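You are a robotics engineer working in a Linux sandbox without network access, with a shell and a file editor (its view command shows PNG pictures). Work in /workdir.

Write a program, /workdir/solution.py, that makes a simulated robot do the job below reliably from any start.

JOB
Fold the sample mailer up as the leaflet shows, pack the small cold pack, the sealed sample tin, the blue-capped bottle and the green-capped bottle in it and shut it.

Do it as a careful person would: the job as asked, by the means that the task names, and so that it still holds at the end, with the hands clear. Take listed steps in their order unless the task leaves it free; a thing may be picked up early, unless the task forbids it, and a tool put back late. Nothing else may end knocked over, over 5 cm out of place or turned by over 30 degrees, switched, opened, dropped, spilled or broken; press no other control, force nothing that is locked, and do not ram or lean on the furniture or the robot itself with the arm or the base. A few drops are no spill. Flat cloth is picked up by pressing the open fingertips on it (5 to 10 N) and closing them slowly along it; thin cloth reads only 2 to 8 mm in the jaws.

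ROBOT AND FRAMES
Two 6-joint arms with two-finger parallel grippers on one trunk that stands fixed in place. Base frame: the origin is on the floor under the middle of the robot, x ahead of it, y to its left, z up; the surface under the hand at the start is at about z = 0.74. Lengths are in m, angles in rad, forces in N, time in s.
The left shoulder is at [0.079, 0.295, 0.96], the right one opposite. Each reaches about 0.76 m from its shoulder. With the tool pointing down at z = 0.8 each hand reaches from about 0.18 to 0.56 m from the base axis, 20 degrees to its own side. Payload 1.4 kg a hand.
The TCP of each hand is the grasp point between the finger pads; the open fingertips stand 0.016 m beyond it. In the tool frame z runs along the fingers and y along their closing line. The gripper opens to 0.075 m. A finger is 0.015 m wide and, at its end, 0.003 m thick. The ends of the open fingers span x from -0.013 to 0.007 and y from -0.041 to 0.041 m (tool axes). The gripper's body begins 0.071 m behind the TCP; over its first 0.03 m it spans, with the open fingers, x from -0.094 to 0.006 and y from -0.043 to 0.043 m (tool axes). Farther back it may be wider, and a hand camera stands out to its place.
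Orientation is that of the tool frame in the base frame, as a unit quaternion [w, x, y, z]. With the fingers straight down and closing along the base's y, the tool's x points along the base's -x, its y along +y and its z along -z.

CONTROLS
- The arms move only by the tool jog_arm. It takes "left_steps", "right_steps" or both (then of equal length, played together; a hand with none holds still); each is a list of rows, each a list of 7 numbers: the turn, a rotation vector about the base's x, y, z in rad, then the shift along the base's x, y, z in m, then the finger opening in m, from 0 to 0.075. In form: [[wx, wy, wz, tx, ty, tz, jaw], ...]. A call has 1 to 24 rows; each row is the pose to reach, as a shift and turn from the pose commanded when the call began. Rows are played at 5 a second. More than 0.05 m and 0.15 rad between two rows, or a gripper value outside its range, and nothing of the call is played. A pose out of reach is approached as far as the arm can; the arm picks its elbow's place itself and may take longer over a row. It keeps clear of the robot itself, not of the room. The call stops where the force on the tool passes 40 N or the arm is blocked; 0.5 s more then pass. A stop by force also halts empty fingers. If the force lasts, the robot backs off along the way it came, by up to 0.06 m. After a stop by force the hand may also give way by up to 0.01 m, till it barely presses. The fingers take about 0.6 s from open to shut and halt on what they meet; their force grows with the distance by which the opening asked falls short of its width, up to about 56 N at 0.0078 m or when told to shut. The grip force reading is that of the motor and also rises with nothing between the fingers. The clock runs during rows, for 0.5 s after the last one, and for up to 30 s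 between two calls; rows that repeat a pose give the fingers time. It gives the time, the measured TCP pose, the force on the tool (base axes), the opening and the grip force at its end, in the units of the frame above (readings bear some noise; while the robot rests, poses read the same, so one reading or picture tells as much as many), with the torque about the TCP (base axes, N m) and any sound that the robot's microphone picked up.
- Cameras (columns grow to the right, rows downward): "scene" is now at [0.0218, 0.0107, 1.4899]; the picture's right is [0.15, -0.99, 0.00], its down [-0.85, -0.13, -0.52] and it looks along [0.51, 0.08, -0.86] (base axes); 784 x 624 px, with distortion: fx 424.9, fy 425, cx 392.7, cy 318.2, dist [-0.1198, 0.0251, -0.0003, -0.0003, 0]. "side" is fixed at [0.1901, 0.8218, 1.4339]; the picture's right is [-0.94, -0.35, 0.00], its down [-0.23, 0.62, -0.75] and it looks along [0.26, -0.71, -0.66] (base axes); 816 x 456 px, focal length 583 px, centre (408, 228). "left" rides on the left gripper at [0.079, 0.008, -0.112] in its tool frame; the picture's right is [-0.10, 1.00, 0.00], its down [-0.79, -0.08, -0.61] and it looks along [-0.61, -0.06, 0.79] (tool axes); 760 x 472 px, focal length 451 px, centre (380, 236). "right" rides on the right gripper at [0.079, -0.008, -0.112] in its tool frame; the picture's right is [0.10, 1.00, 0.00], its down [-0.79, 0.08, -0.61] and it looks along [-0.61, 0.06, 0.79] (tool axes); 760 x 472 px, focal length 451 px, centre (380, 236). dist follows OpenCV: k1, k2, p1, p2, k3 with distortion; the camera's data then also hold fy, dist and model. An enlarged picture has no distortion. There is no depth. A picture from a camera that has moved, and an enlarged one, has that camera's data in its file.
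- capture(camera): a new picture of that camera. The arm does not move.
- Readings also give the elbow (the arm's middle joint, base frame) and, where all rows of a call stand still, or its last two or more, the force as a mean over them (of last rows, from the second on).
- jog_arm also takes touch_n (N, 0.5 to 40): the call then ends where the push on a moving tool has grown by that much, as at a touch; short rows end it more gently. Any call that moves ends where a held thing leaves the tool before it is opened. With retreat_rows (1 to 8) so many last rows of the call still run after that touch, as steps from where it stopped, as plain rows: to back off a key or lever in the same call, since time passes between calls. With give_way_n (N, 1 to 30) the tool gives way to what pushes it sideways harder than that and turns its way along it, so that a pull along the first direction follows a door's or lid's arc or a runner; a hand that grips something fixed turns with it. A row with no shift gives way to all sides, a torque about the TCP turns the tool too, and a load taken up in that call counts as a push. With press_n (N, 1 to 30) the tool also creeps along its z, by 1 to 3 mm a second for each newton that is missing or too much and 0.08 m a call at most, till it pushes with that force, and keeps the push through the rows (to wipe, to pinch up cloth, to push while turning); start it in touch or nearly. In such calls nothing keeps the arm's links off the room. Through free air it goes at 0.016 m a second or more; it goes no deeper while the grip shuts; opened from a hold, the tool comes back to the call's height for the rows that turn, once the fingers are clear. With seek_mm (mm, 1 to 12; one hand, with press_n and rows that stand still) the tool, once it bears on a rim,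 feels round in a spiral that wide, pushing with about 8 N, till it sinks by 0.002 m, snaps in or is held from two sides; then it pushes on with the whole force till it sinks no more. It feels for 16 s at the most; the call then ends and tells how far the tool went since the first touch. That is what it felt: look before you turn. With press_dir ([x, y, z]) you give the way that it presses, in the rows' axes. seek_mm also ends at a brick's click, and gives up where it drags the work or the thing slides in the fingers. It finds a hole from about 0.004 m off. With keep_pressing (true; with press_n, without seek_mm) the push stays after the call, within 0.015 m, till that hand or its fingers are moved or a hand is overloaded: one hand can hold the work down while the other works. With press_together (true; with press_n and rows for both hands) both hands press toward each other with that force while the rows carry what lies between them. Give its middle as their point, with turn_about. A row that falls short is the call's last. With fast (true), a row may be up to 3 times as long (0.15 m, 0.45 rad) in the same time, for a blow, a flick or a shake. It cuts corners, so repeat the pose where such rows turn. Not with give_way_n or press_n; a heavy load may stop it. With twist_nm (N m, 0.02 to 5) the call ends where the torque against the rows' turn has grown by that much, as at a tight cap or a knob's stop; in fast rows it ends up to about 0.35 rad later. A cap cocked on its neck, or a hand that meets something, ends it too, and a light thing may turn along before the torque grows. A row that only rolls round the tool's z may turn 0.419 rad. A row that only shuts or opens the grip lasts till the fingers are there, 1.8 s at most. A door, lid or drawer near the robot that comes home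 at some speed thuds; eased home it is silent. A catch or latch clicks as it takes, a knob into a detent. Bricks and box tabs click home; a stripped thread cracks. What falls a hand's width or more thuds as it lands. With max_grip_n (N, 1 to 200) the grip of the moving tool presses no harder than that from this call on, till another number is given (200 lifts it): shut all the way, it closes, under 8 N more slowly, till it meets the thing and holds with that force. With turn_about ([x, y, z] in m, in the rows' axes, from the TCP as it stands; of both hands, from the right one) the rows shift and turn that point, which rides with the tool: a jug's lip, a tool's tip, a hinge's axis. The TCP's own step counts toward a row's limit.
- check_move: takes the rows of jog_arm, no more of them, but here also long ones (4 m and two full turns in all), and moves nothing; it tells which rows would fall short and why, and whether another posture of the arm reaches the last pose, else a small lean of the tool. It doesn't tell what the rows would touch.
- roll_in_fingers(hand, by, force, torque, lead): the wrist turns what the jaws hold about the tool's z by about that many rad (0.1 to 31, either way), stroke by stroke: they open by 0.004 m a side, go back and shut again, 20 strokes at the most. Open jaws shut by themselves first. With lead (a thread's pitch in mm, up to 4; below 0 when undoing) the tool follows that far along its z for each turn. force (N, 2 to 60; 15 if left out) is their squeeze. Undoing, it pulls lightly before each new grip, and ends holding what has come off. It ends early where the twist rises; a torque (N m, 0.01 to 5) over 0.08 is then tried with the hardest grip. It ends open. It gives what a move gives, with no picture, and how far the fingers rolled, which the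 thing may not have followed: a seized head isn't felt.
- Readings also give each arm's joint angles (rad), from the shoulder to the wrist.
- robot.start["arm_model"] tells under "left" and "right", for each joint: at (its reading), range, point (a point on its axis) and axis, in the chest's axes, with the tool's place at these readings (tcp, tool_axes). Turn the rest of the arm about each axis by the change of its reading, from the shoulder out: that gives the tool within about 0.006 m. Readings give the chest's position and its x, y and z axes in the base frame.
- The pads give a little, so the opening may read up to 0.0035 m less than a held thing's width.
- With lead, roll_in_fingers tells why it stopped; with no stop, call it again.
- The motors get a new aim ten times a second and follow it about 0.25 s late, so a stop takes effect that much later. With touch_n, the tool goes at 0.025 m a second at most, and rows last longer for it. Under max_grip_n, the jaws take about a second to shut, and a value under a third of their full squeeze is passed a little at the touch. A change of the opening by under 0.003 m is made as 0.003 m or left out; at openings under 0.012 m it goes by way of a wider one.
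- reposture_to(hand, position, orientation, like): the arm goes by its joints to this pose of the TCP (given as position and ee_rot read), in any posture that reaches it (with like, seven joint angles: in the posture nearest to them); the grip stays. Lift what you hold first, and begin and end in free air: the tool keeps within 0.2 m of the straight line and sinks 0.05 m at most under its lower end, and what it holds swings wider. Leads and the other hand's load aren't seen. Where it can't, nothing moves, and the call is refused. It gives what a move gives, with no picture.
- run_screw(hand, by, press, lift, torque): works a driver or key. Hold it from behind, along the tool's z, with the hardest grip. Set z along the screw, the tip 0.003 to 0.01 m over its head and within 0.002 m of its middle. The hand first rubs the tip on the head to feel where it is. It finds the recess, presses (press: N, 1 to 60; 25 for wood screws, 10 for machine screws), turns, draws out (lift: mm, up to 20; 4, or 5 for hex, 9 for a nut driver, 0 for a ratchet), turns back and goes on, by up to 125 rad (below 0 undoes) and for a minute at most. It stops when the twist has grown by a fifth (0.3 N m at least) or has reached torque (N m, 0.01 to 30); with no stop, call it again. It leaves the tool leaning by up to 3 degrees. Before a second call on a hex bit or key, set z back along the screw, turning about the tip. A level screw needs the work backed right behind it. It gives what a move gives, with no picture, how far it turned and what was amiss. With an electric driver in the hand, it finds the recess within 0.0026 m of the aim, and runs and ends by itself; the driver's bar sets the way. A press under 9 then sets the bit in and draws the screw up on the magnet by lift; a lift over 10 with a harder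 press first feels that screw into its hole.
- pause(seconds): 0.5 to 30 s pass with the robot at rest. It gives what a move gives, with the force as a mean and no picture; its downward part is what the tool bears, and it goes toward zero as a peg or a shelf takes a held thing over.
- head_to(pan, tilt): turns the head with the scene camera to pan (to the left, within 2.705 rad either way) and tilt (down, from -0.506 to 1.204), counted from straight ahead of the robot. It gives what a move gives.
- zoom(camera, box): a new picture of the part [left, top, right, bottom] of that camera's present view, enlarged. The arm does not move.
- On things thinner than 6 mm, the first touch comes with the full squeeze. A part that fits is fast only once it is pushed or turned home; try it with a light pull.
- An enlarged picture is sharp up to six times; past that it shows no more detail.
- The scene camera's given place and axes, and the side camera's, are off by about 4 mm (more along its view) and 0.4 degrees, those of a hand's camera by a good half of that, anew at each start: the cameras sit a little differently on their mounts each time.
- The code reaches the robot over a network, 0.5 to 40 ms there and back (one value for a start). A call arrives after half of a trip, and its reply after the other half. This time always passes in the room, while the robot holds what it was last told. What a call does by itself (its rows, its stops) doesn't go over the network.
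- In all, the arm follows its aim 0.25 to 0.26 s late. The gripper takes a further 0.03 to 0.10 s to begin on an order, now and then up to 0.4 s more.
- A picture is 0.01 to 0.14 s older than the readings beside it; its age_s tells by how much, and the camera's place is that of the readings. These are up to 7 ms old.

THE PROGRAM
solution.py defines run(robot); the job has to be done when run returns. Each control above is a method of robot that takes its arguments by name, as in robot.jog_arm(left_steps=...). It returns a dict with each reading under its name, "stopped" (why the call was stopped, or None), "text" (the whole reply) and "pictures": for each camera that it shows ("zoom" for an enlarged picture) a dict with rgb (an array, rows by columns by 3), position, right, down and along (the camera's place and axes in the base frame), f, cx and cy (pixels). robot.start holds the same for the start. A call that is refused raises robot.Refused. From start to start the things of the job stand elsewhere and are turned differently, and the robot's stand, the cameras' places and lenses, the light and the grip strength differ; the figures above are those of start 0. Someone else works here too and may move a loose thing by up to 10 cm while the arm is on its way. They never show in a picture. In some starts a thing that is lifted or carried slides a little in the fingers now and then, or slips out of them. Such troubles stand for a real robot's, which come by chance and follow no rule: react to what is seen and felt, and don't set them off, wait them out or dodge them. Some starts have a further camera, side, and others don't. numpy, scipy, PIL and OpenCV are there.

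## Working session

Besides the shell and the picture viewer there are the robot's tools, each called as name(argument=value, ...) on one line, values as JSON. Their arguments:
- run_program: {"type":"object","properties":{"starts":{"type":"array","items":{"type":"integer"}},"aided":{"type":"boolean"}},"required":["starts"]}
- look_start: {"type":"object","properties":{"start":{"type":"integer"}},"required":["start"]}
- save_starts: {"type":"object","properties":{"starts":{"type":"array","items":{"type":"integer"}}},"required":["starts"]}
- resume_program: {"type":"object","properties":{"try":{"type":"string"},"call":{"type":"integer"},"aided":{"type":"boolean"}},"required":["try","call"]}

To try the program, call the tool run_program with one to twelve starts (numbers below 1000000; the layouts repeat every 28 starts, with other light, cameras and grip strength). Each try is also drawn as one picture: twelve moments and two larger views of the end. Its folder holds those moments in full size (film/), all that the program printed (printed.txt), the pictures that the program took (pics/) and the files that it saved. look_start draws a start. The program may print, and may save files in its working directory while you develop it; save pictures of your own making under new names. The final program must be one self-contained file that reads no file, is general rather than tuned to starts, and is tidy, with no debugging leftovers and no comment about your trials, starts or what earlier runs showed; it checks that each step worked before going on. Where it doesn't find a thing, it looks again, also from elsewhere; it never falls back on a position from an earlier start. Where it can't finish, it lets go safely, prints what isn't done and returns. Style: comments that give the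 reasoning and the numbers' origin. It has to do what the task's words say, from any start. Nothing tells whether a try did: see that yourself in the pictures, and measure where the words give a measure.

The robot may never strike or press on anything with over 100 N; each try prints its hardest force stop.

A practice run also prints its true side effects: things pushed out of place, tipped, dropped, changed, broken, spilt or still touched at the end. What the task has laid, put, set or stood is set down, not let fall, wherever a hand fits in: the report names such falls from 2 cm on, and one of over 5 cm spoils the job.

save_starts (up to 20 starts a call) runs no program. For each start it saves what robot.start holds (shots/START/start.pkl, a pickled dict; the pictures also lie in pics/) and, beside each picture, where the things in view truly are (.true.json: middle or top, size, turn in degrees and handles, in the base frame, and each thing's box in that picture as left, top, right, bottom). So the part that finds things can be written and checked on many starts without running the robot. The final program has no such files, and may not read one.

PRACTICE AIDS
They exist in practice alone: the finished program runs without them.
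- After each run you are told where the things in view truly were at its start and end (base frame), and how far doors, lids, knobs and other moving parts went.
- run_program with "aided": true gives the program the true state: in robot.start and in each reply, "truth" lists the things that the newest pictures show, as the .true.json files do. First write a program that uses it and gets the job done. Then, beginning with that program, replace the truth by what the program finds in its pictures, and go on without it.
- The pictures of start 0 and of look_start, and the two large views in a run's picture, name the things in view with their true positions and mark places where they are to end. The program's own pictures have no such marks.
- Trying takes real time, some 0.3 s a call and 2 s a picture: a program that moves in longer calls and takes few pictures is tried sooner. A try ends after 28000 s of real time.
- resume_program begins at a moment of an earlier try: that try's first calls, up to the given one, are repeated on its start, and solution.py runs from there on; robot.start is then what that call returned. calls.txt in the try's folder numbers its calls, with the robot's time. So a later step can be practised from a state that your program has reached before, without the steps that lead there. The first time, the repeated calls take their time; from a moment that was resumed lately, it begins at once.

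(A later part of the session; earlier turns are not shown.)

```bash
cd /workdir; cat dev/core.py
```

```text
"""Fold a roll-end mailer from its flat blank, pack four things in it and shut it.

1. The head finds the blank. Each hand camera looks at it from several sides, which calibrates that arm.
2. Things that lie in the way are set aside, and the blank is turned across the table, so that one hand can hold
   it down while the other folds toward it.
3. The leaflet's steps follow: front and back walls, ears, side walls; then the packing; then flap, wings and lid.

Card springs back, so each crease is bent well past its angle and held there for a while. After each go the hands
move out of the view, a model of the mailer is fitted to a new picture, and the step is repeated if it fell short.

Units: poses are in m in the base frame. Points of the mailer are in mm in its own frame (origin in the middle of
its floor, x toward the lid, y to the left, z up). Angles of panels and leans of the hands are in degrees.
"""
import itertools
import re
from contextlib import suppress
from functools import partial

import cv2
import numpy as np
from scipy.spatial.transform import Rotation

TABLE = 0.74                        # height of the table's top
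BOARD = 0.003                       # thickness of the card
SIDE = {'left': 1, 'right': -1}     # the sign of y on each arm's side
UP = np.array([0.0, 0.0, 1.0])
DOWN = np.diag([-1.0, 1.0, -1.0])   # the tool's axes with the fingers straight down, closing along y


class Failed(Exception):
    """A step that can't be done."""


class Stopped(Failed):
    """A go at a step that ended early; another go may succeed."""


# ---------------------------------------------------------------------------------------------------------- geometry

def rot(w):
    return cv2.Rodrigues(np.asarray(w, float))[0]


def rotvec(R):
    return Rotation.from_matrix(R).as_rotvec()


def rx(degrees):
    return rot([np.radians(degrees), 0, 0])


def ry(degrees):
    return rot([0, np.radians(degrees), 0])


def rz(degrees):
    return rot([0, 0, np.radians(degrees)])


def from_quat(q):
    return Rotation.from_quat([q[1], q[2], q[3], q[0]]).as_matrix()


def to_quat(R):
    x, y, z, w = Rotation.from_matrix(R).as_quat().tolist()
    return [w, x, y, z]


def unit(v):
    v = np.asarray(v, float)
    return v / np.linalg.norm(v, axis=-1, keepdims=True)


def orthonormal(M):
    u, _, v = np.linalg.svd(M)
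    return u @ v


def rectangle(x0, x1, half):
    return [(x0, -half), (x1, -half), (x1, half), (x0, half)]


def circle(r):
    return [(r * np.cos(a), r * np.sin(a)) for a in np.linspace(0, 2 * np.pi, 20, endpoint=False)]


def climb(score, x, steps, rounds):
    """Pattern search from x for the top of score, with steps that are halved each round; gives the top and its x."""
    x, best = np.array(x, float), score(x)
    for k in range(rounds):
        for _ in range(12):
            before = best
            for step in np.diag(steps)[np.nonzero(steps)] / 2 ** k:
                for d in (step, -step):
                    while (value := score(x + d)) > best:
                        x, best = x + d, value
            if best == before:
                break
    return best, x


# -------------------------------------------------------------------------------------------------------------- arms

JOINTS = [0, 1, 3, 4, 5, 6]         # the third of the seven readings is no joint; it is always 0
TIP = np.array([0.0, 0.0, 0.016])   # the fingertips, from the TCP; all poses below are those of the shut fingertips
# Friction holds each joint back by this much (rad), and a torque bends it by 1 rad per so many N m.
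DEAD_BAND = np.array([0.0045, 0.016, 0.010, 0.008, 0.008, 0.007])
STIFFNESS = np.array([80.0, 80.0, 80.0, 10.0, 10.0, 10.0])
# What an arm's calibration holds, by its likely size: six joint offsets (2 degrees each), shift and turn of the
# arm's base, shift and turn of the hand camera on its mount, and the sag of the three joints that bear the weight.
CAL_SIZES = np.array([0.03] * 6 + [0.015] * 3 + [0.008] * 3 + [0.003] * 3 + [0.005] * 3 + [0.006] * 3)
# Points of the hand, from its fingertips: the middle of the palm's edge, and the parts that stand out most
# (the camera and the open fingers' roots, each with a radius).
PALM = np.array([0.006, 0, -0.087])
BULK = np.array([(0.085, 0, -0.138, 0.02), (-0.097, 0.063, -0.075, 0), (-0.097, -0.063, -0.075, 0)])
# This far back from a grasp, the hand camera has the whole thing in view ahead of the fingers.
HOVER = np.array([0.01, 0, -0.06])


class Arm:
    """One arm: its calibrated kinematics, its last readings, and what it has last been told."""

    def __init__(self, name, start):
        model, chest = start['arm_model'][name], np.array(start['chest position'])
        self.name, self.side = name, SIDE[name]
        self.q0 = np.array(model['at'])[JOINTS]
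        self.limits = np.array(model['range'])[JOINTS]
        self.points = np.array(model['point'])[JOINTS] + chest
        self.axes = unit(np.array(model['axis'])[JOINTS])
        self.p0 = np.array(model['tcp']) + chest
        self.R0 = orthonormal(np.array(model['tool_axes']).T)
        self.cal, self.sights = np.zeros(len(CAL_SIZES)), []
        self.read(start)
        self.cmd = self.p_read, self.R_read     # the pose that the robot has been told
        self.unsure = False                     # whether the robot has changed that pose by itself
        self.lag = np.zeros(6)                  # the joints' lead over their friction
        self.bias = np.zeros(6)                 # their further lead, learnt from where they have got to
        self.jaw, self.load = 0.075, None
        self.aim_here()

    def read(self, reply):
        self.q = np.array(reply[self.name + '_joint angles'])[JOINTS]
        self.p_read = np.array(reply[self.name + '_position'])
        self.R_read = from_quat(reply[self.name + '_ee_rot'])
        self.width = reply[self.name + '_gripper_width']
        self.force = np.array(reply[self.name + '_wrist_force'])  #dev

    def aim_here(self):
        """Drop what was planned, so that the next move begins where the hand is."""
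        self.q_aim, self.aim, self.push = self.q.copy(), self.pose(), np.zeros(6)

    def chain(self, q):
        """The TCP's pose by the maker's model, and each joint's axis and point."""
        R, t = np.eye(3), np.zeros(3)
        axes, points = np.empty((6, 3)), np.empty((6, 3))
        for i in range(6):
            axes[i], points[i] = R @ self.axes[i], R @ self.points[i] + t
            R = R @ rot(self.axes[i] * (q[i] - self.q0[i]))
            t = points[i] - R @ self.points[i]
        return R @ self.p0 + t, R @ self.R0, axes, points

    def tip(self, q, cal=None):
        """The true pose of the shut fingertips at the readings q, and its Jacobian."""
        cal = self.cal if cal is None else cal
        p, R, axes, points = self.chain(q + cal[:6])
        weight_at = p + R @ [-0.04, 0, -0.11]
        p = p + R @ TIP
        J = np.r_[np.cross(axes, p - points).T, axes.T]
        # A joint sags in proportion to the lever of the hand's weight, counted in tenths of a metre.
        levers = -10 * (weight_at - points[1:4]) @ np.cross(axes[1], -UP)
        sag = J[:, 1:4] @ (cal[18:] * levers)
        B = rot(cal[9:12])
        return self.points[0] + cal[6:9] + B @ (p + sag[:3] - self.points[0]), B @ rot(sag[3:]) @ R, J

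    def pose(self):
        return self.tip(self.q)[:2]

    def solve(self, p, R, q=None):
        """Joint readings near q that put the fingertips at p, R, and the miss (0.1 m counts as much as 1 rad)."""
        q = (self.q_aim if q is None else q).copy()
        # The joints stay off their ends and the elbow stays bent, so that the arm keeps its posture.
        low, high = self.limits[:, 0] + 0.06, self.limits[:, 1] - 0.06
        low[2] = 0.55
        for _ in range(40):
            x, Q, J = self.tip(q)
            e = np.r_[p - x, 0.1 * cv2.Rodrigues(R @ Q.T)[0].ravel()]
            if np.linalg.norm(e) < 1e-4:
                break
            J[3:] *= 0.1
            g = J.T @ e
            J[:, ((q <= low) & (g < 0)) | ((q >= high) & (g > 0))] = 0
            d = np.linalg.solve(J.T @ J + 2e-5 * np.eye(6), J.T @ e)
            if np.abs(d).max() < 1e-4:
                break
            q = np.clip(q + d * min(1, 0.4 / np.abs(d).max()), low, high)
        return q, np.linalg.norm(e)

    def distance(self, points):
        """How far points are from the shoulder's upright axis."""
        return np.linalg.norm(points[..., :2] - self.points[0][:2], axis=-1)

    def bearing(self, p):
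        """The direction from the shoulder to p, in degrees."""
        return np.degrees(np.arctan2(*(p - self.points[0])[1::-1]))

    def holds(self, item):
        # The pads give by up to 3.5 mm.
        return abs(self.width - item.width) < 0.005

    def reaches(self, p, R):
        """Whether the pose can be had, with the elbow bent enough to leave room for corrections."""
        q, miss = self.solve(p, R, np.array([0.0, 0.6, 1.5, 0.5, 1.57, 0.0]))
        p, R = self.chain(q)[:2]
        # The plate that the arms stand on ends at x = 0.153, z = 0.893; the hand has to stay 2 cm off it.
        x, _, z = (p + (TIP + BULK[:, :3]) @ R.T).T - BULK[:, 3]
        return miss < 0.001 and q[2] > 0.75 and not ((x < 0.173) & (z < 0.913)).any()

    def can_grasp(self, p, R):
        return all(self.reaches(x, R) for x in (p, p + 0.05 * UP, p + R @ HOVER + 0.012 * UP))

    def mount(self, view):
        """The hand camera's stated pose in the frame of the fingertips."""
        return self.R_read.T @ (view.c - self.p_read) - TIP, self.R_read.T @ view.R

    def camera(self, mount, q, cal=None):
        """The hand camera's true pose at the readings q."""
        cal = self.cal if cal is None else cal
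        p, R, _ = self.tip(q, cal)
        return p + R @ (mount[0] + cal[12:15]), R @ rot(cal[15:18]) @ mount[1]

    def calibrate(self):
        """Fit the calibration to the camera poses that the sights have shown; a stray sight loses its weight."""
        def errors(cal):
            rows = []
            for q, mount, c, R, weight in self.sights:
                c1, R1 = self.camera(mount, q, cal)
                rows.append(weight @ np.r_[c1 - c, cv2.Rodrigues(R1 @ R.T)[0].ravel()])
            return np.array(rows)
        n = len(self.cal)
        for k in range(4):
            e = errors(self.cal)
            w = 1 / np.sqrt(1 + (e * e).sum(1) / 12) if k else np.ones(len(e))
            J = np.stack([(errors(self.cal + d) - e) / 1e-5 for d in 1e-5 * np.eye(n)], -1)
            J = (J * w[:, None, None]).reshape(-1, n)
            self.cal -= np.linalg.solve(J.T @ J + np.diag(CAL_SIZES ** -2.0),
                                        J.T @ (e * w[:, None]).ravel() + self.cal / CAL_SIZES ** 2)
        self.aim_here()

    def command(self, p, R, push):
        """The pose to command so that the soft arm takes the fingertips to p, R and pushes there (force, torque)."""
        q = self.solve(p, R)[0]
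        self.miss = max(getattr(self, 'miss', 0), self.solve(p, R, q)[1])  #dev
        # Each joint is led by its dead band in the direction in which it moves.
        self.lag = np.clip(self.lag + 4 * (q - self.q_aim), -DEAD_BAND, DEAD_BAND)
        self.q_aim, self.aim = q, (p, R)
        q = q + self.lag + self.bias + self.tip(q)[2].T @ push / STIFFNESS
        return self.chain(np.clip(q, self.limits[:, 0] + 0.02, self.limits[:, 1] - 0.02))[:2]


class Rig:
    """The robot's controls, in terms of true fingertip poses.

    A path is a list of points (position, rotation, jaw opening, push). What is None or left out stays as it is,
    except the push (a force, or a force and a torque), which then falls to zero.
    """

    def __init__(self, robot):
        self.robot = robot
        self.reply = robot.start  #dev
        self.left, self.right = self.arms = [Arm(name, robot.start) for name in SIDE]
        self.clicks = 0

    def other(self, arm):
        return self.right if arm is self.left else self.left

    def call(self, control, **arguments):
        try:
            reply = getattr(self.robot, control)(**arguments)
        except self.robot.Refused as refusal:
            self.stop(refusal)
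        self.reply = reply  #dev
        for arm in self.arms:
            arm.read(reply)
        self.clicks += sum(line.count('click') for line in reply['text'].split('\n') if line.startswith('heard'))
        for line in reply['text'].split('\n'):  #dev
            if line and not line.startswith(('left_', 'right_', 'time', 'chest', 'head', 'left joints', 'right joints', 'stops so far')):  #dev
                print('  reply:', line)  #dev
        return reply

    def capture(self, camera):
        return self.robot.capture(camera=camera)['pictures'][camera]

    def zoom(self, box):
        return self.robot.zoom(camera='scene', box=box)['pictures']['zoom']

    def pause(self, seconds):
        self.call('pause', seconds=seconds)

    def stop(self, why):
        for arm in self.arms:
            arm.aim_here()
        raise Stopped(why)

    def move(self, paths, speed=0.15, hold=0, **options):
        """paths: {arm: path}; the arms reach their n-th points together and stay at the last for hold rows."""
        rows = {a: [] for a in paths}
        for k in range(max(len(path) for path in paths.values())):
            legs, n = {}, 1
            for a, path in paths.items():
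                p, R, jaw, push = (*path[min(k, len(path) - 1)], None, None, None)[:4]
                p0, R0 = a.aim
                shift = np.zeros(3) if p is None else p - p0
                turn = np.zeros(3) if R is None else rotvec(R @ R0.T)
                push = np.r_[[] if push is None else push, np.zeros(6)][:6]
                jaw = a.jaw if jaw is None else jaw
                # Under 12 mm the gripper makes each change by way of a wider opening, so it is told in one step.
                legs[a] = p0, shift, R0, turn, a.jaw if min(jaw, a.jaw) >= 0.012 else jaw, jaw, a.push, push
                # A row lasts 0.2 s; it turns by 0.11 rad, pushes 3 N more and opens by 12.5 mm at the most.
                n = max(n, np.linalg.norm(shift) / (0.2 * speed), np.linalg.norm(turn) / 0.11,
                        np.linalg.norm(push - a.push) / 3, abs(jaw - a.jaw) / 0.0125)
            n = int(np.ceil(n - 1e-6))
            for a, (p0, shift, R0, turn, jaw0, jaw, push0, push) in legs.items():
                for t in np.arange(1, n + 1) / n:
                    pose = a.command(p0 + t * shift, rot(t * turn) @ R0, push0 + t * (push - push0))
                    rows[a].append((*pose, jaw0 + t * (jaw - jaw0)))
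                a.jaw, a.push = jaw, push
        for a in rows:  #dev
            if a.miss > 0.008: print('  miss', a.name, round(a.miss, 3), a.q_aim.round(2))  #dev
            a.miss = 0  #dev
        self.play({a: part + part[-1:] * hold for a, part in rows.items()}, **options)

    def play(self, rows, **options):
        """Send rows of commanded poses, cut to the steps (0.05 m, 0.15 rad) and the 24 rows that a call takes."""
        fine, last = {a: [] for a in rows}, {a: a.cmd for a in rows}
        for together in zip(*rows.values()):
            legs = [(a, p - last[a][0], rotvec(R @ last[a][1].T), jaw) for a, (p, R, jaw) in zip(rows, together)]
            n = int(max(max(np.linalg.norm(t) / 0.049, np.linalg.norm(w) / 0.147) for _, t, w, _ in legs)) + 1
            for a, t, w, jaw in legs:
                fine[a] += [(last[a][0] + t * i / n, rot(w * i / n) @ last[a][1], jaw) for i in range(1, n + 1)]
                last[a] = fine[a][-1][:2]
        for k in range(0, len(next(iter(fine.values()))), 24):
            steps = {a.name + '_steps': [np.r_[rotvec(R @ a.cmd[1].T), p - a.cmd[0], np.clip(jaw, 0, 0.075)].tolist()
                                         for p, R, jaw in fine[a][k:k + 24]] for a in rows}
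            reply = self.call('jog_arm', **steps, **options)
            for a in rows:
                a.cmd = fine[a][k:k + 24][-1][:2]
                a.unsure |= 'out of reach' in reply['text']
            short = max(map(float, re.findall(r'short by ([\d.]+) m', reply['text'])), default=0)
            if reply['stopped'] or short >= 0.01:
                print('  stopped:', [(a.q.round(2), a.force) for a in rows])  #dev
                played = k + self.recover(reply, rows)
                self.play({a: fine[a][played:] or fine[a][-1:] for a in rows}, **options)
                return

    def recover(self, reply, moving):
        """After a call that ended early: raise Stopped, or give the number of rows played if the move can go on."""
        waiting = {a: a.cmd for a in self.arms if a not in moving}
        # After a stop the robot takes the measured poses of both hands for the commanded ones.
        for a in self.arms if reply['stopped'] else moving:
            a.cmd, a.unsure = (a.p_read, a.R_read), True
        # A panel that slides out from between the fingers while it is folded is no loss.
        lost = re.search(r'row (\d+) \((\w+) hand\): the held thing left', reply['text'])
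        if not lost or any(a.load for a in self.arms if a.name == lost[2]):
            self.stop(reply['stopped'] or 'a pose is out of reach')
        # The other hand takes up its push again, gently.
        for a, (p, R) in waiting.items():
            shift, turn = p - a.p_read, rotvec(R @ a.R_read.T)
            self.play({a: [(a.p_read + t * shift, rot(t * turn) @ a.R_read, a.jaw) for t in np.linspace(0.125, 1, 8)]})
        return int(lost[1])

    def reposture(self, arm):
        """The one move that is given in absolute terms: after it the commanded pose is known for sure."""
        p, R = arm.chain(arm.q_aim)[:2]
        self.call('reposture_to', hand=arm.name, position=p.tolist(), orientation=to_quat(R),
                  like=np.insert(arm.q_aim, 2, 0).tolist())
        arm.cmd, arm.unsure = (p, R), False

    def go(self, arm, p=None, R=None, jaw=None, push=None, **options):
        self.move({arm: [(p, R, jaw, push)]}, **options)

    def grip(self, arm, rows, force=200):
        """Shut the fingers where they are, with at most this force; 200 N is no limit."""
        arm.jaw = 0
        self.go(arm, push=arm.push, hold=rows, max_grip_n=force)

    def settle(self, *arms, within=0.0015):
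        """Creep up on the aim: each joint that is off gets the full lead over its friction, and then some more."""
        for _ in range(3):
            off = [a for a in arms if np.linalg.norm(a.pose()[0] - a.aim[0]) > within]
            if not off:
                return
            for a in off:
                e = a.q_aim - a.q
                lead = np.where(np.abs(e) > 0.0015, np.sign(e) * DEAD_BAND, a.lag)
                had_it = lead * a.lag > 0.5 * DEAD_BAND ** 2
                a.bias = np.clip(a.bias + np.where(had_it, 0.8, 0.4) * e, -0.06, 0.06)
                a.lag = lead
            self.move({a: [(None, None, None, a.push)] for a in off}, hold=1)

    def track(self, arm, path, speed):
        """Follow a path point by point and lean into what holds the hand back (by 0.06 rad a joint at most)."""
        for point in path:
            self.move({arm: [point]}, speed)
            arm.bias = np.clip(arm.bias + 0.6 * (arm.q_aim - arm.q), -0.06, 0.06)


def wrench(force, lever):
    """A push of this force that acts at a lever from the fingertips."""
    return np.r_[force, np.cross(lever, force)]


def lean(arm, out=0, back=0, yaw=0):
    """Fingers down, rolled by yaw (at 90 they close along x); the hand leans out to its side and toward the robot."""
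    return ry(-back) @ rx(-arm.side * out) @ rz(-arm.side * yaw) @ DOWN


def facing(away, out, back=0):
    """Fingers that close along the level direction away, the hand leaning that way and toward the robot."""
    s = np.sign(away[1])
    return rz(np.degrees(np.arctan2(-s * away[0], s * away[1]))) @ ry(-back) @ rx(-s * out) @ DOWN
```

```bash
cd /workdir; cat dev/see.py dev/model.py dev/blank.py
```

```text
# ---------------------------------------------------------------------------------------------------------- pictures

# The hues of the things, as (log red/green, log blue/green) less that of the table's green mat: taking the mat for
# the reference removes the camera's colour cast and the shadows.
HUES = {'card': (0.29, -0.22), 'white': (0.13, 0.045), 'cyan': (-0.62, 0.35), 'blue': (-0.35, 0.63),
        'green': (-0.62, -0.41)}
# A map of all that the arms can reach of the table, and what a cell may show in place of the mat.
CELL = 0.0025
GRID = np.dstack(np.meshgrid(np.arange(0.16, 0.9, CELL), np.arange(-0.64, 0.64, CELL), indexing='ij'))
MAT, PAPER, BROWN, FLOOR = 0, 1, -1, 2


class View:
    """A picture with its camera; c is the camera's place, R its axes (right, down, along)."""

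    def __init__(self, pic):
        self.rgb = pic['rgb']
        self.c = np.array(pic['position'], float)
        self.R = orthonormal(np.array([pic['right'], pic['down'], pic['along']], float).T)
        self.f = np.array([pic['f'], pic.get('fy', pic['f'])])
        self.centre = np.array([pic['cx'], pic['cy']])
        self.dist = np.array(pic['dist'] if pic.get('dist') is not None else [0.0] * 5)

    def project(self, P, c=None, R=None):
        d = (np.asarray(P) - (self.c if c is None else c)) @ (self.R if R is None else R)
        u = d[..., :2] / np.maximum(d[..., 2:], 1e-3)
        if self.dist.any():
            # The tangential terms are worth under 0.2 px and are left out.
            r = np.minimum((u * u).sum(-1, keepdims=True), 2.5)
            u = u * (1 + r * (self.dist[0] + r * (self.dist[1] + r * self.dist[4])))
        return u * self.f + self.centre

    @staticmethod
    def sample(image, uv, border=0):
        uv = (uv - 0.5).astype(np.float32)
        return cv2.remap(image, uv[..., 0], uv[..., 1], cv2.INTER_LINEAR, borderValue=border)


class Picture(View):
    """A view without distortion, with maps (0 to 1) of where it shows the mat and each of the hues."""

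    def __init__(self, pic):
        super().__init__(pic)
        f = cv2.GaussianBlur(self.rgb.astype(np.float32), (0, 0), 0.8) + 3
        red, green, blue = f.transpose(2, 0, 1)
        # The mat is the greenest of the large surfaces; its red is 0.88 of its green.
        tint = (2 * green - red - blue) * (np.abs(red / green - 0.88) < 0.16)
        tone = np.log(f / np.median(f[tint >= min(0.7 * np.percentile(tint, 96), tint.max())], 0))
        self.light = tone[..., 1]
        hue = tone[..., ::2] - self.light[..., None]
        self.blue = hue[..., 1] - hue[..., 0]
        strength, angle = np.hypot(hue[..., 0], hue[..., 1]), np.arctan2(hue[..., 1], hue[..., 0])
        # What is less than half as bright as the mat is no shadow on it but a black part of the robot.
        self.maps = {'mat': np.clip(2.5 - strength / 0.035, 0, 1) * np.clip((self.light + 0.85) / 0.2, 0, 1)}
        for name, (a, b) in HUES.items():
            # A pixel counts half at about half the hue's strength (an edge pixel) or this many degrees off it.
            half, spread = {'card': (0.18, 28), 'white': (0.07, 45)}.get(name, (0.25, 20))
            off = np.degrees(np.abs((angle - np.arctan2(b, a) + np.pi) % (2 * np.pi) - np.pi))
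            share = np.clip(strength / half - 0.5, 0, 1) * np.clip(3.5 - 3 * off / spread, 0, 1)
            self.maps[name] = share.astype(np.float32)
        self.maps['white'] *= np.clip((self.light + 0.6) / 0.2, 0, 1) * (strength < 0.3)

    def from_above(self, image, z):
        """An image of this view's size, laid on the grid as if it showed a level plane at the height z."""
        return self.sample(image, self.project(np.dstack([GRID, np.full(GRID.shape[:2], z)])))

    def behind(self, backdrop):
        """For each pixel, what the backdrop holds where its ray meets the table's plane."""
        v, u = np.indices(self.light.shape, np.float32)
        rays = np.dstack([(u - self.centre[0]) / self.f[0], (v - self.centre[1]) / self.f[1], np.ones_like(u)])
        rays = rays @ self.R.T
        hits = self.c[:2] + rays[..., :2] * (TABLE - self.c[2]) / np.minimum(rays[..., 2:], -1e-3)
        cells = cell_of(hits).clip(-1, 1000).astype(np.float32)
        return cv2.remap(backdrop, cells[..., 1], cells[..., 0], cv2.INTER_NEAREST, borderValue=BROWN)

    def card_evidence(self, backdrop):
        """1 where the picture shows card, -1 where it shows the backdrop, 0 where an arm may hide either."""
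        behind, card = self.behind(backdrop), self.maps['card']
        on_table = card * (behind != BROWN) - self.maps['mat'] - self.maps['white'] * (behind == PAPER)
        return np.where(behind == FLOOR, 2 * card - 1, on_table)

    def cover(self, evidence, solids):
        """The sum of the evidence under the outlines of these convex solids, and their mask."""
        mask = np.zeros(evidence.shape, np.uint8)
        for corners in solids:
            uv = np.round(16 * (self.project(corners) - 0.5).clip(-900, 1800)).astype(np.int32)
            cv2.fillConvexPoly(mask, cv2.convexHull(uv), 1, shift=4)
        return cv2.mean(evidence, mask)[0] * cv2.countNonZero(mask), mask


def cell_of(points):
    return (points[..., :2] - GRID[0, 0]) / CELL


def paint(mask, polygons, yaw, cell, value=1):
    """Fill polygons (mm), turned by yaw, around a cell of the grid."""
    for polygon in polygons:
        P = np.array(polygon, float) @ rz(yaw)[:2, :2].T / 1000 / CELL + cell
        cv2.fillPoly(mask, [np.round(16 * P[:, ::-1]).astype(np.int32)], value, shift=4)
    return mask


def stencil(polygons, yaw, size):
    return paint(np.zeros((size, size), np.uint8), polygons, yaw, size // 2).astype(np.float32)


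def mean_under(image, mask):
    return cv2.filter2D(image, -1, mask / mask.sum(), borderType=cv2.BORDER_CONSTANT)


def clearance(free):
    """For each cell of the grid, its distance from the nearest cell that is not free."""
    return cv2.distanceTransform(free.astype(np.uint8), cv2.DIST_L2, 5) * CELL


def find_table(picture):
    """The x of the table's front edge, and the y of its right and left edges."""
    mat = picture.from_above(picture.maps['mat'] * (picture.light > -0.3), TABLE) > 0.5
    x, y = GRID[mat.sum(1) * CELL > 0.2, 0, 0], GRID[0, mat.sum(0) * CELL > 0.1, 1]
    if len(x) == 0 or len(y) == 0:
        raise Failed('the table was not found')
    return x.min(), (y.min(), y.max())


def find_backdrop(picture, box, edge, sides):
    """On the grid, what shows behind the job: the mat, the floor, the leaflet's paper, or something brown."""
    white, card = (picture.from_above(picture.maps[hue], TABLE) > 0.5 for hue in ('white', 'card'))
    x, y = GRID[..., 0], GRID[..., 1]
    # Nearer than x = 0.205 the robot's own stand hides the floor.
    floor = (x > 0.205) & ((x < edge + 0.005) | (y < sides[0] + 0.005) | (y > sides[1] - 0.005))
    backdrop = np.where(floor, FLOOR, MAT).astype(np.float32)
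    # The leaflet is the only white thing over 0.25 m wide on the table, which is 0.6 m deep.
    beyond = x >= edge + 0.59
    paper = white & (x > edge + 0.2) & ~beyond & (y > sides[0] + 0.03) & (y < sides[1] - 0.03)
    _, labels, stats, _ = cv2.connectedComponentsWithStats(paper.astype(np.uint8))
    for k, (_, _, width, _, _) in enumerate(stats):
        if k and width * CELL > 0.25:
            cv2.fillConvexPoly(backdrop, cv2.convexHull(cv2.findNonZero((labels == k).astype(np.uint8))), PAPER)
    # Brown over 2 cm away from the blank (the leaflet's drawings, its stand) says nothing about the mailer's outline.
    blank = paint(np.zeros(white.shape, np.uint8), BLANK, box.yaw, cell_of(box.origin))
    clutter = card & (cv2.dilate(blank, np.ones((17, 17))) == 0)
    backdrop[(cv2.dilate(clutter.astype(np.uint8), np.ones((5, 5))) > 0) | beyond] = BROWN
    return backdrop


# ------------------------------------------------------------------------------------------------ the things to pack

class Item:
    """A thing to pack; its x runs along it, toward a bottle's cap.

    size: length, width, height; parts: (hue, outline, heights); berth: the y in the mailer at which it is lowered,
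    the y at which it is set down, and how much higher the fingers stay there to clear its neighbour (all in mm).
    """

    def __init__(self, name, size, parts, berth):
        self.name, self.parts, self.berth = name, parts, berth
        length, self.width, self.height = np.array(size) / 1000
        self.round = length == self.width
        self.grip_z = 0.45 * self.height    # the fingertips go just below the middle
        self.centre, self.yaw = None, 0
        self.source = None                  # the pose at which it was last taken
        self.balked = []                    # the grasps in which the arm has been stopped

    def solids(self, x, y, yaw):
        return [np.array([(*p, z) for p in outline for z in heights]) @ rz(yaw).T / 1000 + [x, y, TABLE]
                for _, outline, heights in self.parts]

    def hues(self, picture, backdrop):
        on_mat = picture.behind(backdrop) == MAT
        return [picture.maps[hue] * on_mat for hue, _, _ in self.parts]

    def find(self, picture, backdrop, others):
        """Search the table, away from the others, for a patch of the thing's hues and size with none around it."""
        tops = [picture.from_above(hue, TABLE + 0.8 * self.height) for hue in self.hues(picture, backdrop)]
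        own = np.clip(sum(tops), 0, 1)
        allowed = np.all([np.linalg.norm(GRID - other[:2], axis=-1) > 0.025 for other in others], 0)
        best = 0, None
        for yaw in range(0, 1 if self.round else 180 * len(self.parts), 15):
            masks = [stencil([outline], yaw, 61) for _, outline, _ in self.parts]
            ring = cv2.dilate(sum(masks), np.ones((17, 17))) - cv2.dilate(sum(masks), np.ones((11, 11)))
            shares = [mean_under(top, mask) for top, mask in zip(tops, masks)]
            score = (np.prod(shares, 0).clip(0) ** (1 / len(shares)) - 2 * mean_under(own, ring)) * allowed
            if score.max() > best[0]:
                best = score.max(), [*GRID.reshape(-1, 2)[score.argmax()], yaw]
        print('  score', self.name, round(float(best[0]), 2))  #dev
        # A bottle's label takes up part of its white, so less is asked of it.
        return best[0] > (0.4 if len(self.parts) > 1 else 0.6) and self.fit(picture, backdrop, best[1])

    def fit(self, picture, backdrop, pose):
        """Move the thing's outline from this pose on to its hues; it is there if they outweigh mat and card in it."""
        evidence = np.clip(sum(self.hues(picture, backdrop)), 0, 1) - picture.maps['mat'] - picture.maps['card']
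        total, pose = climb(lambda v: picture.cover(evidence, self.solids(*v))[0], pose,
                            [0.003, 0.003, 0 if self.round else 6], 4)
        print('  fill', self.name, round(total / max(picture.cover(evidence, self.solids(*pose))[1].sum(), 1), 2))  #dev
        if total <= 0.15 * picture.cover(evidence, self.solids(*pose))[1].sum():
            return False
        self.centre, self.yaw = np.array([*pose[:2], TABLE]), pose[2]
        return True


def things_to_pack():
    """In the order of the job. They lie in one row on the floor: bottle, cold pack, tin, bottle.

    The row is 156 mm long, which leaves the lid's wings 16 mm at each side wall. A thing is lowered with a finger's
    room beside it and then moved up to its neighbour.
    """
    def bottle(hue):
        return [('white', rectangle(-37, 22, 12.5), (1, 25)), (hue, rectangle(22, 37, 9.5), (3.5, 22.5))]
    return [Item('cold pack', (85, 50, 18), [('cyan', rectangle(-42, 42, 24.5), (1, 17))], (-26, -26, 0)),
            Item('sample tin', (50, 50, 22), [('white', circle(24), (22,))], (33, 27, 0)),
            Item('blue-capped bottle', (74, 26, 26), bottle('blue'), (-73, -65, 6)),
            Item('green-capped bottle', (74, 26, 26), bottle('green'), (73, 65, 10))]


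# -------------------------------------------------------------------------------------------------------- the mailer

def mirrored(half):
    return half + [(x, -y) for x, y in half[::-1] if y]


def cutting_pattern():
    """For each panel: its parent, a point of its crease, the direction away from that, and its outline.

    The figures (mm, on the flat blank) are measured on enlarged pictures of the blank.
    """
    panels = {
        'base': (None, None, None, mirrored([(-54, 103.3), (54, 103.3)])),
        'front wall': ('base', (-54, 0), (-1, 0), mirrored(
            [(-108.3, 0), (-109.8, 5.6), (-113.8, 9.6), (-119.3, 11.2), (-119.3, 100.2), (-54, 100.2)])),
        'back wall': ('base', (54, 0), (1, 0), mirrored([(54, 100.2), (118.6, 100.2)])),
        'lid': ('back wall', (118.6, 0), (1, 0), mirrored([(118.6, 91.6), (223, 91.6)])),
        'flap': ('lid', (223, 0), (1, 0), mirrored(
            [(223, 87.7), (262, 87.7), (270, 86.2), (277.6, 81.4), (282.4, 74.2), (284, 65.8)]))}
    for side, s in SIDE.items():
        for part, parent, outline in (
                ('front ear', 'front wall', [(-57.5, 100.2), (-117.1, 100.2), (-116, 124.8), (-101.6, 150),
                                             (-60.5, 150)]),
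                ('back ear', 'back wall', [(57.5, 100.2), (117.1, 100.2), (116, 124.8), (101.6, 150), (60.5, 150)]),
                ('outer wall', 'base', [(-55.6, 103.3), (-55.6, 168.2), (55.6, 168.2), (55.6, 103.3)]),
                ('wall top', side + ' outer wall', [(-52, 168.2), (-52, 175.1), (52, 175.1), (52, 168.2)]),
                ('inner wall', side + ' wall top', [(-51.6, 175.1), (-47.8, 238), (47.8, 238), (51.6, 175.1)]),
                ('wing', 'lid', [(121.3, 91.6), (124.3, 103), (128.3, 112), (134.2, 120.8), (142.2, 129.8),
                                 (153, 139), (166.6, 148.3), (198.3, 148.3), (218.8, 91.6)])):
            panels[f'{side} {part}'] = parent, (0, s * outline[0][1]), (0, s), [(x, s * y) for x, y in outline]
    return panels


def rim(outline):
    """Pairs of points, a short way apart, every 4 mm along the edges of both faces of a panel."""
    corners = np.array(outline, float)
    return np.array([(*(a + (t + dt) * unit(b - a)), z) for a, b in zip(corners, np.roll(corners, -1, 0))
                     for t in np.arange(2, np.linalg.norm(b - a), 4) for z in (0, 3) for dt in (0, 0.1)])


PANELS = cutting_pattern()
BLANK = [panel[3] for panel in PANELS.values()]
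SLABS = {name: np.array([(*p, z) for p in panel[3] for z in (0, 3)]) for name, panel in PANELS.items()}
RIMS = {name: rim(panel[3]) for name, panel in PANELS.items()}
# The blue frame that is printed on the lid's outside, and lines 3.5 mm inside and outside of it.
FRAMES = [rim(rectangle(129 - d, 215.7 + d, 80.3 + d))[::4] for d in (-3.5, 0, 3.5)]


def panel_frames(angles):
    """For each panel (R, t): a point p of the flat blank lies at R p + t in the mailer's frame."""
    frames = {'base': (np.eye(3), np.zeros(3))}
    for name, (parent, point, away, _) in PANELS.items():
        if parent:
            R, t = frames[parent]
            pivot = np.array([*point, 1.5])
            Q = R @ rot(np.radians(angles[name]) * np.array([away[1], -away[0], 0.0]))
            frames[name] = Q, R @ pivot + t - Q @ pivot
    return frames


class Mailer:
    """Where the mailer is and how far each crease is bent (0 is flat, 90 as in the finished box)."""

    def __init__(self):
        self.origin, self.yaw = np.array([0.0, 0.0, TABLE]), 0.0
        self.angles = dict.fromkeys(list(PANELS)[1:], 0.0)
        self.loose = []     # the panels that any touch may bend; each look measures them anew

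    @property
    def R(self):
        return rz(self.yaw)

    def at(self, *point):
        """A point of the mailer's frame, in the base frame."""
        return self.origin + self.R @ point / 1000

    def local(self, p):
        return self.R.T @ (p - self.origin) * 1000

    def on(self, panel, point, **angles):
        """Where a point of the flat blank is, now or at other angles, and how its panel is turned."""
        R, t = panel_frames({**self.angles, **angles})[panel]
        return self.at(*(R @ point + t)), self.R @ R

    def lies_at(self, origin, yaw, within, degrees):
        return np.linalg.norm(self.origin - origin) < within and abs(self.yaw - yaw) < degrees

    def solids(self, shapes=SLABS):
        turn = self.R.T / 1000
        return [self.origin + (shapes[name] @ R.T + t) @ turn for name, (R, t) in panel_frames(self.angles).items()]

    def find_flat(self, picture):
        """Search the table for the flat blank; gives how well it fits (1 if all under its outline is card)."""
        card = picture.from_above(picture.maps['card'] - picture.maps['mat'], TABLE + BOARD)
        best = -1
        # The yaws lie around 90 degrees, which the blank is turned to first. Beyond x = 0.65 no hand could work.
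        for yaw in range(-90, 270, 6):
            score = mean_under(card, stencil(BLANK, yaw, 241)) * (GRID[..., 0] < 0.65)
            if score.max() > best:
                best, self.origin, self.yaw = score.max(), np.r_[GRID.reshape(-1, 2)[score.argmax()], TABLE], yaw
        return best

    def fit(self, picture, evidence, panels):
        """Move the model, and bend these panels, till its outline is the card's; gives the share of it that fits."""
        start = np.array([*self.origin[:2] * 1000, self.yaw, *(self.angles[p] for p in panels)])

        def put(v, shapes):
            self.origin, self.yaw = np.array([v[0] / 1000, v[1] / 1000, TABLE]), v[2]
            self.angles.update(zip(panels, v[3:]))
            return self.solids(shapes)

        def overlap(v):
            # A degree away from the expected angle costs 10 pixels.
            return picture.cover(evidence, put(v, SLABS))[0] - 10 * np.abs(v - start)[3:].sum()

        # Coarsely, by the area that overlaps: first the place, then each panel over its range, then all together.
        v = climb(overlap, start, [16, 16, 6] + [0] * len(panels), 2)[1]
        for axis, panel in zip(np.eye(len(v))[3:], panels):
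            # From one place a panel has the same outline at two angles; only ears and lid are ever bent backward.
            least = -70 if panel.endswith('ear') else -32 if panel == 'lid' else -6
            options = [v + d * axis for d in range(-140, 141, 10) if least < v @ axis + d < 125]
            v = max(options, key=overlap, default=v)
        v = climb(overlap, v, [8, 8, 3] + [8] * len(panels), 2)[1]

        # Finely, by robust least squares on the edges, which are sought ever nearer (r pixels) to the outline.
        prior = np.r_[0.001, 0.001, 0.001, [0.01] * len(panels)]
        for r in (30, 30, 20, 20, 12, 12, 8, 5):
            mask = cv2.morphologyEx(picture.cover(evidence, put(v, SLABS))[1], cv2.MORPH_CLOSE, np.ones((7, 7)))
            ends = picture.project(np.concatenate(put(v, RIMS))).reshape(-1, 2, 2)
            uv, n = ends[:, 0], unit((ends[:, 1] - ends[:, 0]) @ [[0, 1], [-1, 0]] + 1e-9)
            inside = picture.sample(mask.astype(np.float32), along(uv, n, [-1.5, 1.5]))
            n *= np.sign(inside[:, :1] - inside[:, 1:])
            outermost = np.abs(inside[:, 0] - inside[:, 1]) > 0.9
            # Along each normal the edge is where the evidence summed from inside has one clear peak.
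            s = np.arange(-r, r + 1.0)
            sums = picture.sample(evidence, along(uv, n, s)).cumsum(1)
            peak = sums > sums.max(1, keepdims=True) - 0.6
            ok = outermost & (sums.max(1) > np.maximum(sums[:, 0], sums[:, -1]) + 1.5) & (peak.sum(1) < 7)
            y = ((peak * (s + 0.5)).sum(1) / peak.sum(1))[ok]
            J = np.stack([((picture.project(np.concatenate(put(v + d, RIMS))[::2]) - uv) * n).sum(1)[ok] / 0.01
                          for d in 0.01 * np.eye(len(v))], 1)
            w = np.ones(len(y))
            for _ in range(6):
                H = J.T @ (J * w[:, None]) + np.diag(prior)
                x = np.linalg.solve(H, J.T @ (w * y) + prior * (start - v))
                w = 1 / (1 + ((y - J @ x) / (r / 3)) ** 2) ** 2
            v = v + x * min(1, 15 / np.abs(x).max(initial=1e-9))
        # An angle that the outline hardly shows stays as expected.
        put(np.where(np.sqrt(np.diag(np.linalg.inv(H))) < 2.5, v, start), SLABS)
        shown = outermost & (picture.sample(np.abs(evidence), along(uv, n, [-4, 4])).min(1) > 0.5)
        return (np.abs(y) < 3)[shown[ok]].sum() / max(shown.sum(), 1)

    def printed_angle(self, picture):
        """The lid's angle by the blue frame that is printed on it, or None if that is not seen."""
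        def contrast(lid):
            R, t = panel_frames({**self.angles, 'lid': lid})['lid']
            lines = [picture.project(self.origin + (P @ R.T + t) @ self.R.T / 1000) for P in FRAMES]
            inner, line, outer = (picture.sample(picture.blue, uv[None]).mean() for uv in lines)
            return line - max(inner, outer)
        lid = max(range(35, 97), key=contrast)
        print('  frame', lid, round(float(contrast(lid)), 2), round(float(contrast(91)), 2))  #dev
        # The print is bluer than the card by 0.8; a quarter of that is well above the pictures' grain.
        return lid if contrast(lid) > 0.2 else None


def along(uv, normals, offsets):
    """For each pixel, the points at these offsets along its normal."""
    return uv[:, None] + np.asarray(offsets)[:, None] * normals[:, None]


# ------------------------------------------------------------------------------ the flat blank as a calibration target

# The left half of the blank's cut edges, with the card on their right, and the two slots for the side wall's tabs.
CUT_EDGES = [
    [(-108.3, 0), (-109.8, 5.6), (-113.8, 9.6), (-119.3, 11.2), (-119.3, 100.2)],
    [(-117.1, 100.2), (-116, 124.8), (-101.6, 150), (-60.5, 150)],
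    [(-55.6, 152), (-55.6, 168.7)], [(-51.9, 168.7), (-47.8, 237)],
    [(47.8, 237), (51.9, 168.7)], [(55.5, 168.7), (55.5, 152)],
    [(61.5, 150), (101.6, 150), (116, 124.8), (117.1, 100.2)],
    [(124.3, 103), (128.3, 112), (134.2, 120.8), (142.2, 129.8), (153, 139), (166.6, 148.3), (198.3, 148.3),
     (218.3, 93.3)],
    [(224.5, 87.7), (262, 87.7), (270, 86.2), (277.6, 81.4), (282.4, 74.2), (284, 65.8), (284, 0)],
    [(17, 94.5), (40, 94.5), (40, 99), (17, 99), (17, 94.5)],
    [(-40, 94.5), (-17, 94.5), (-17, 99), (-40, 99), (-40, 94.5)]]


def edge_samples(box):
    """Points every 3 mm along the cut edges of the flat blank, and their outward normals, in the base frame."""
    points, normals = [], []
    for line in CUT_EDGES:
        for a, b in zip(np.array(line[:-1]), np.array(line[1:])):
            d, length = unit(b - a), np.linalg.norm(b - a) - 2
            n = max(1, int(length / 3))
            for t, s in itertools.product((np.arange(n) + 0.5) / n, (1, -1)):
                x, y = a + d * (1 + t * length)
                points.append((x / 1000, s * y / 1000, BOARD))
                normals.append((-d[1], s * d[0], 0))
    return box.origin + points @ box.R.T, normals @ box.R.T


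def card_maps(rgb):
    """How card-coloured each pixel is (0 to 1, linear across an edge), and where the robot's black parts are."""
    f = cv2.GaussianBlur(rgb.astype(np.float32), (0, 0), 0.8)
    brown, light = f[..., 0] - 0.5 * (f[..., 1] + f[..., 2]), f.mean(2)
    card = brown >= 0.6 * np.percentile(brown, 99)
    brown /= max(np.median(brown[card]), 1.0)
    square = np.ones((7, 7), np.uint8)
    dark = ((light < 0.5 * np.median(light[card])) & (brown < 0.3)).astype(np.uint8)
    return np.clip(brown, 0, 1), cv2.dilate(cv2.morphologyEx(dark, cv2.MORPH_OPEN, square), square).astype(np.float32)


def locate_camera(view, box, radii):
    """The camera pose at which the flat blank's edges lie on those in the view, sought within these radii (px).

    Gives the pose, a matrix that weighs an error of it by its certainty, and whether enough of the edges fit.
    """
    P, N = edge_samples(box)
    card, dark = card_maps(view.rgb)
    c, R = view.c, view.R
    for r in np.repeat(radii, 2):
        uv = view.project(P, c, R)
        tangent = view.project(P + 1e-3 * np.cross(UP, N), c, R) - uv
        n = unit(np.c_[tangent[:, 1], -tangent[:, 0]] + 1e-9)
        n *= np.sign((n * (view.project(P + 1e-3 * N, c, R) - uv)).sum(1))[:, None]
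        # Along each normal, the nearest place where card ends and no finger is in the way.
        ds = max(0.5, r / 20)
        s = np.arange(-r - 2 * ds, r + 2.1 * ds, ds)
        g, hidden = view.sample(card, along(uv, n, s)), view.sample(dark, along(uv, n, s), 1) > 0
        ends = (g[:, :-1] >= 0.5) & (g[:, 1:] < 0.5) & ~hidden[:, :-1] & ~hidden[:, 1:]
        at = s[:-1] + ds * (g[:, :-1] - 0.5) / np.maximum(g[:, :-1] - g[:, 1:], 1e-6)
        ok = ends.any(1) & ((P - c) @ R[:, 2] > 0.03)
        y = at[np.arange(len(P)), np.argmin(np.where(ends, np.abs(at), 1e9), 1)][ok]
        J = np.stack([((view.project(P[ok], c + e[:3], rot(e[3:]) @ R) - uv[ok]) * n[ok]).sum(1) / 1e-5
                      for e in 1e-5 * np.eye(6)], 1)
        w = np.ones(len(y))
        for _ in range(5):
            H = J.T @ (J * w[:, None])
            x = np.linalg.solve(H + r * r * np.diag([1e3] * 3 + [10.0] * 3), J.T @ (w * y))
            w = 1 / (1 + ((y - J @ x) / (r / 5)) ** 2) ** 2
        c, R = c + x[:3], rot(x[3:]) @ R
    # About ten neighbouring points share one error, and an arm repeats a pose only to 0.6 mm and 0.002 rad.
    scatter = 10 * np.linalg.inv(H + np.eye(6)) + np.diag([0.0006 ** 2] * 3 + [0.002 ** 2] * 3)
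    fitting, in_view = (np.abs(y) < 1.5).sum(), (~hidden.any(1)).sum()
    print('sight', fitting, in_view, ((c - view.c) * 1000).round(1), np.degrees(rotvec(R @ view.R.T)).round(1))  #dev
    return c, R, np.linalg.cholesky(np.linalg.inv(scatter)).T, fitting >= max(80, 0.7 * in_view)
```

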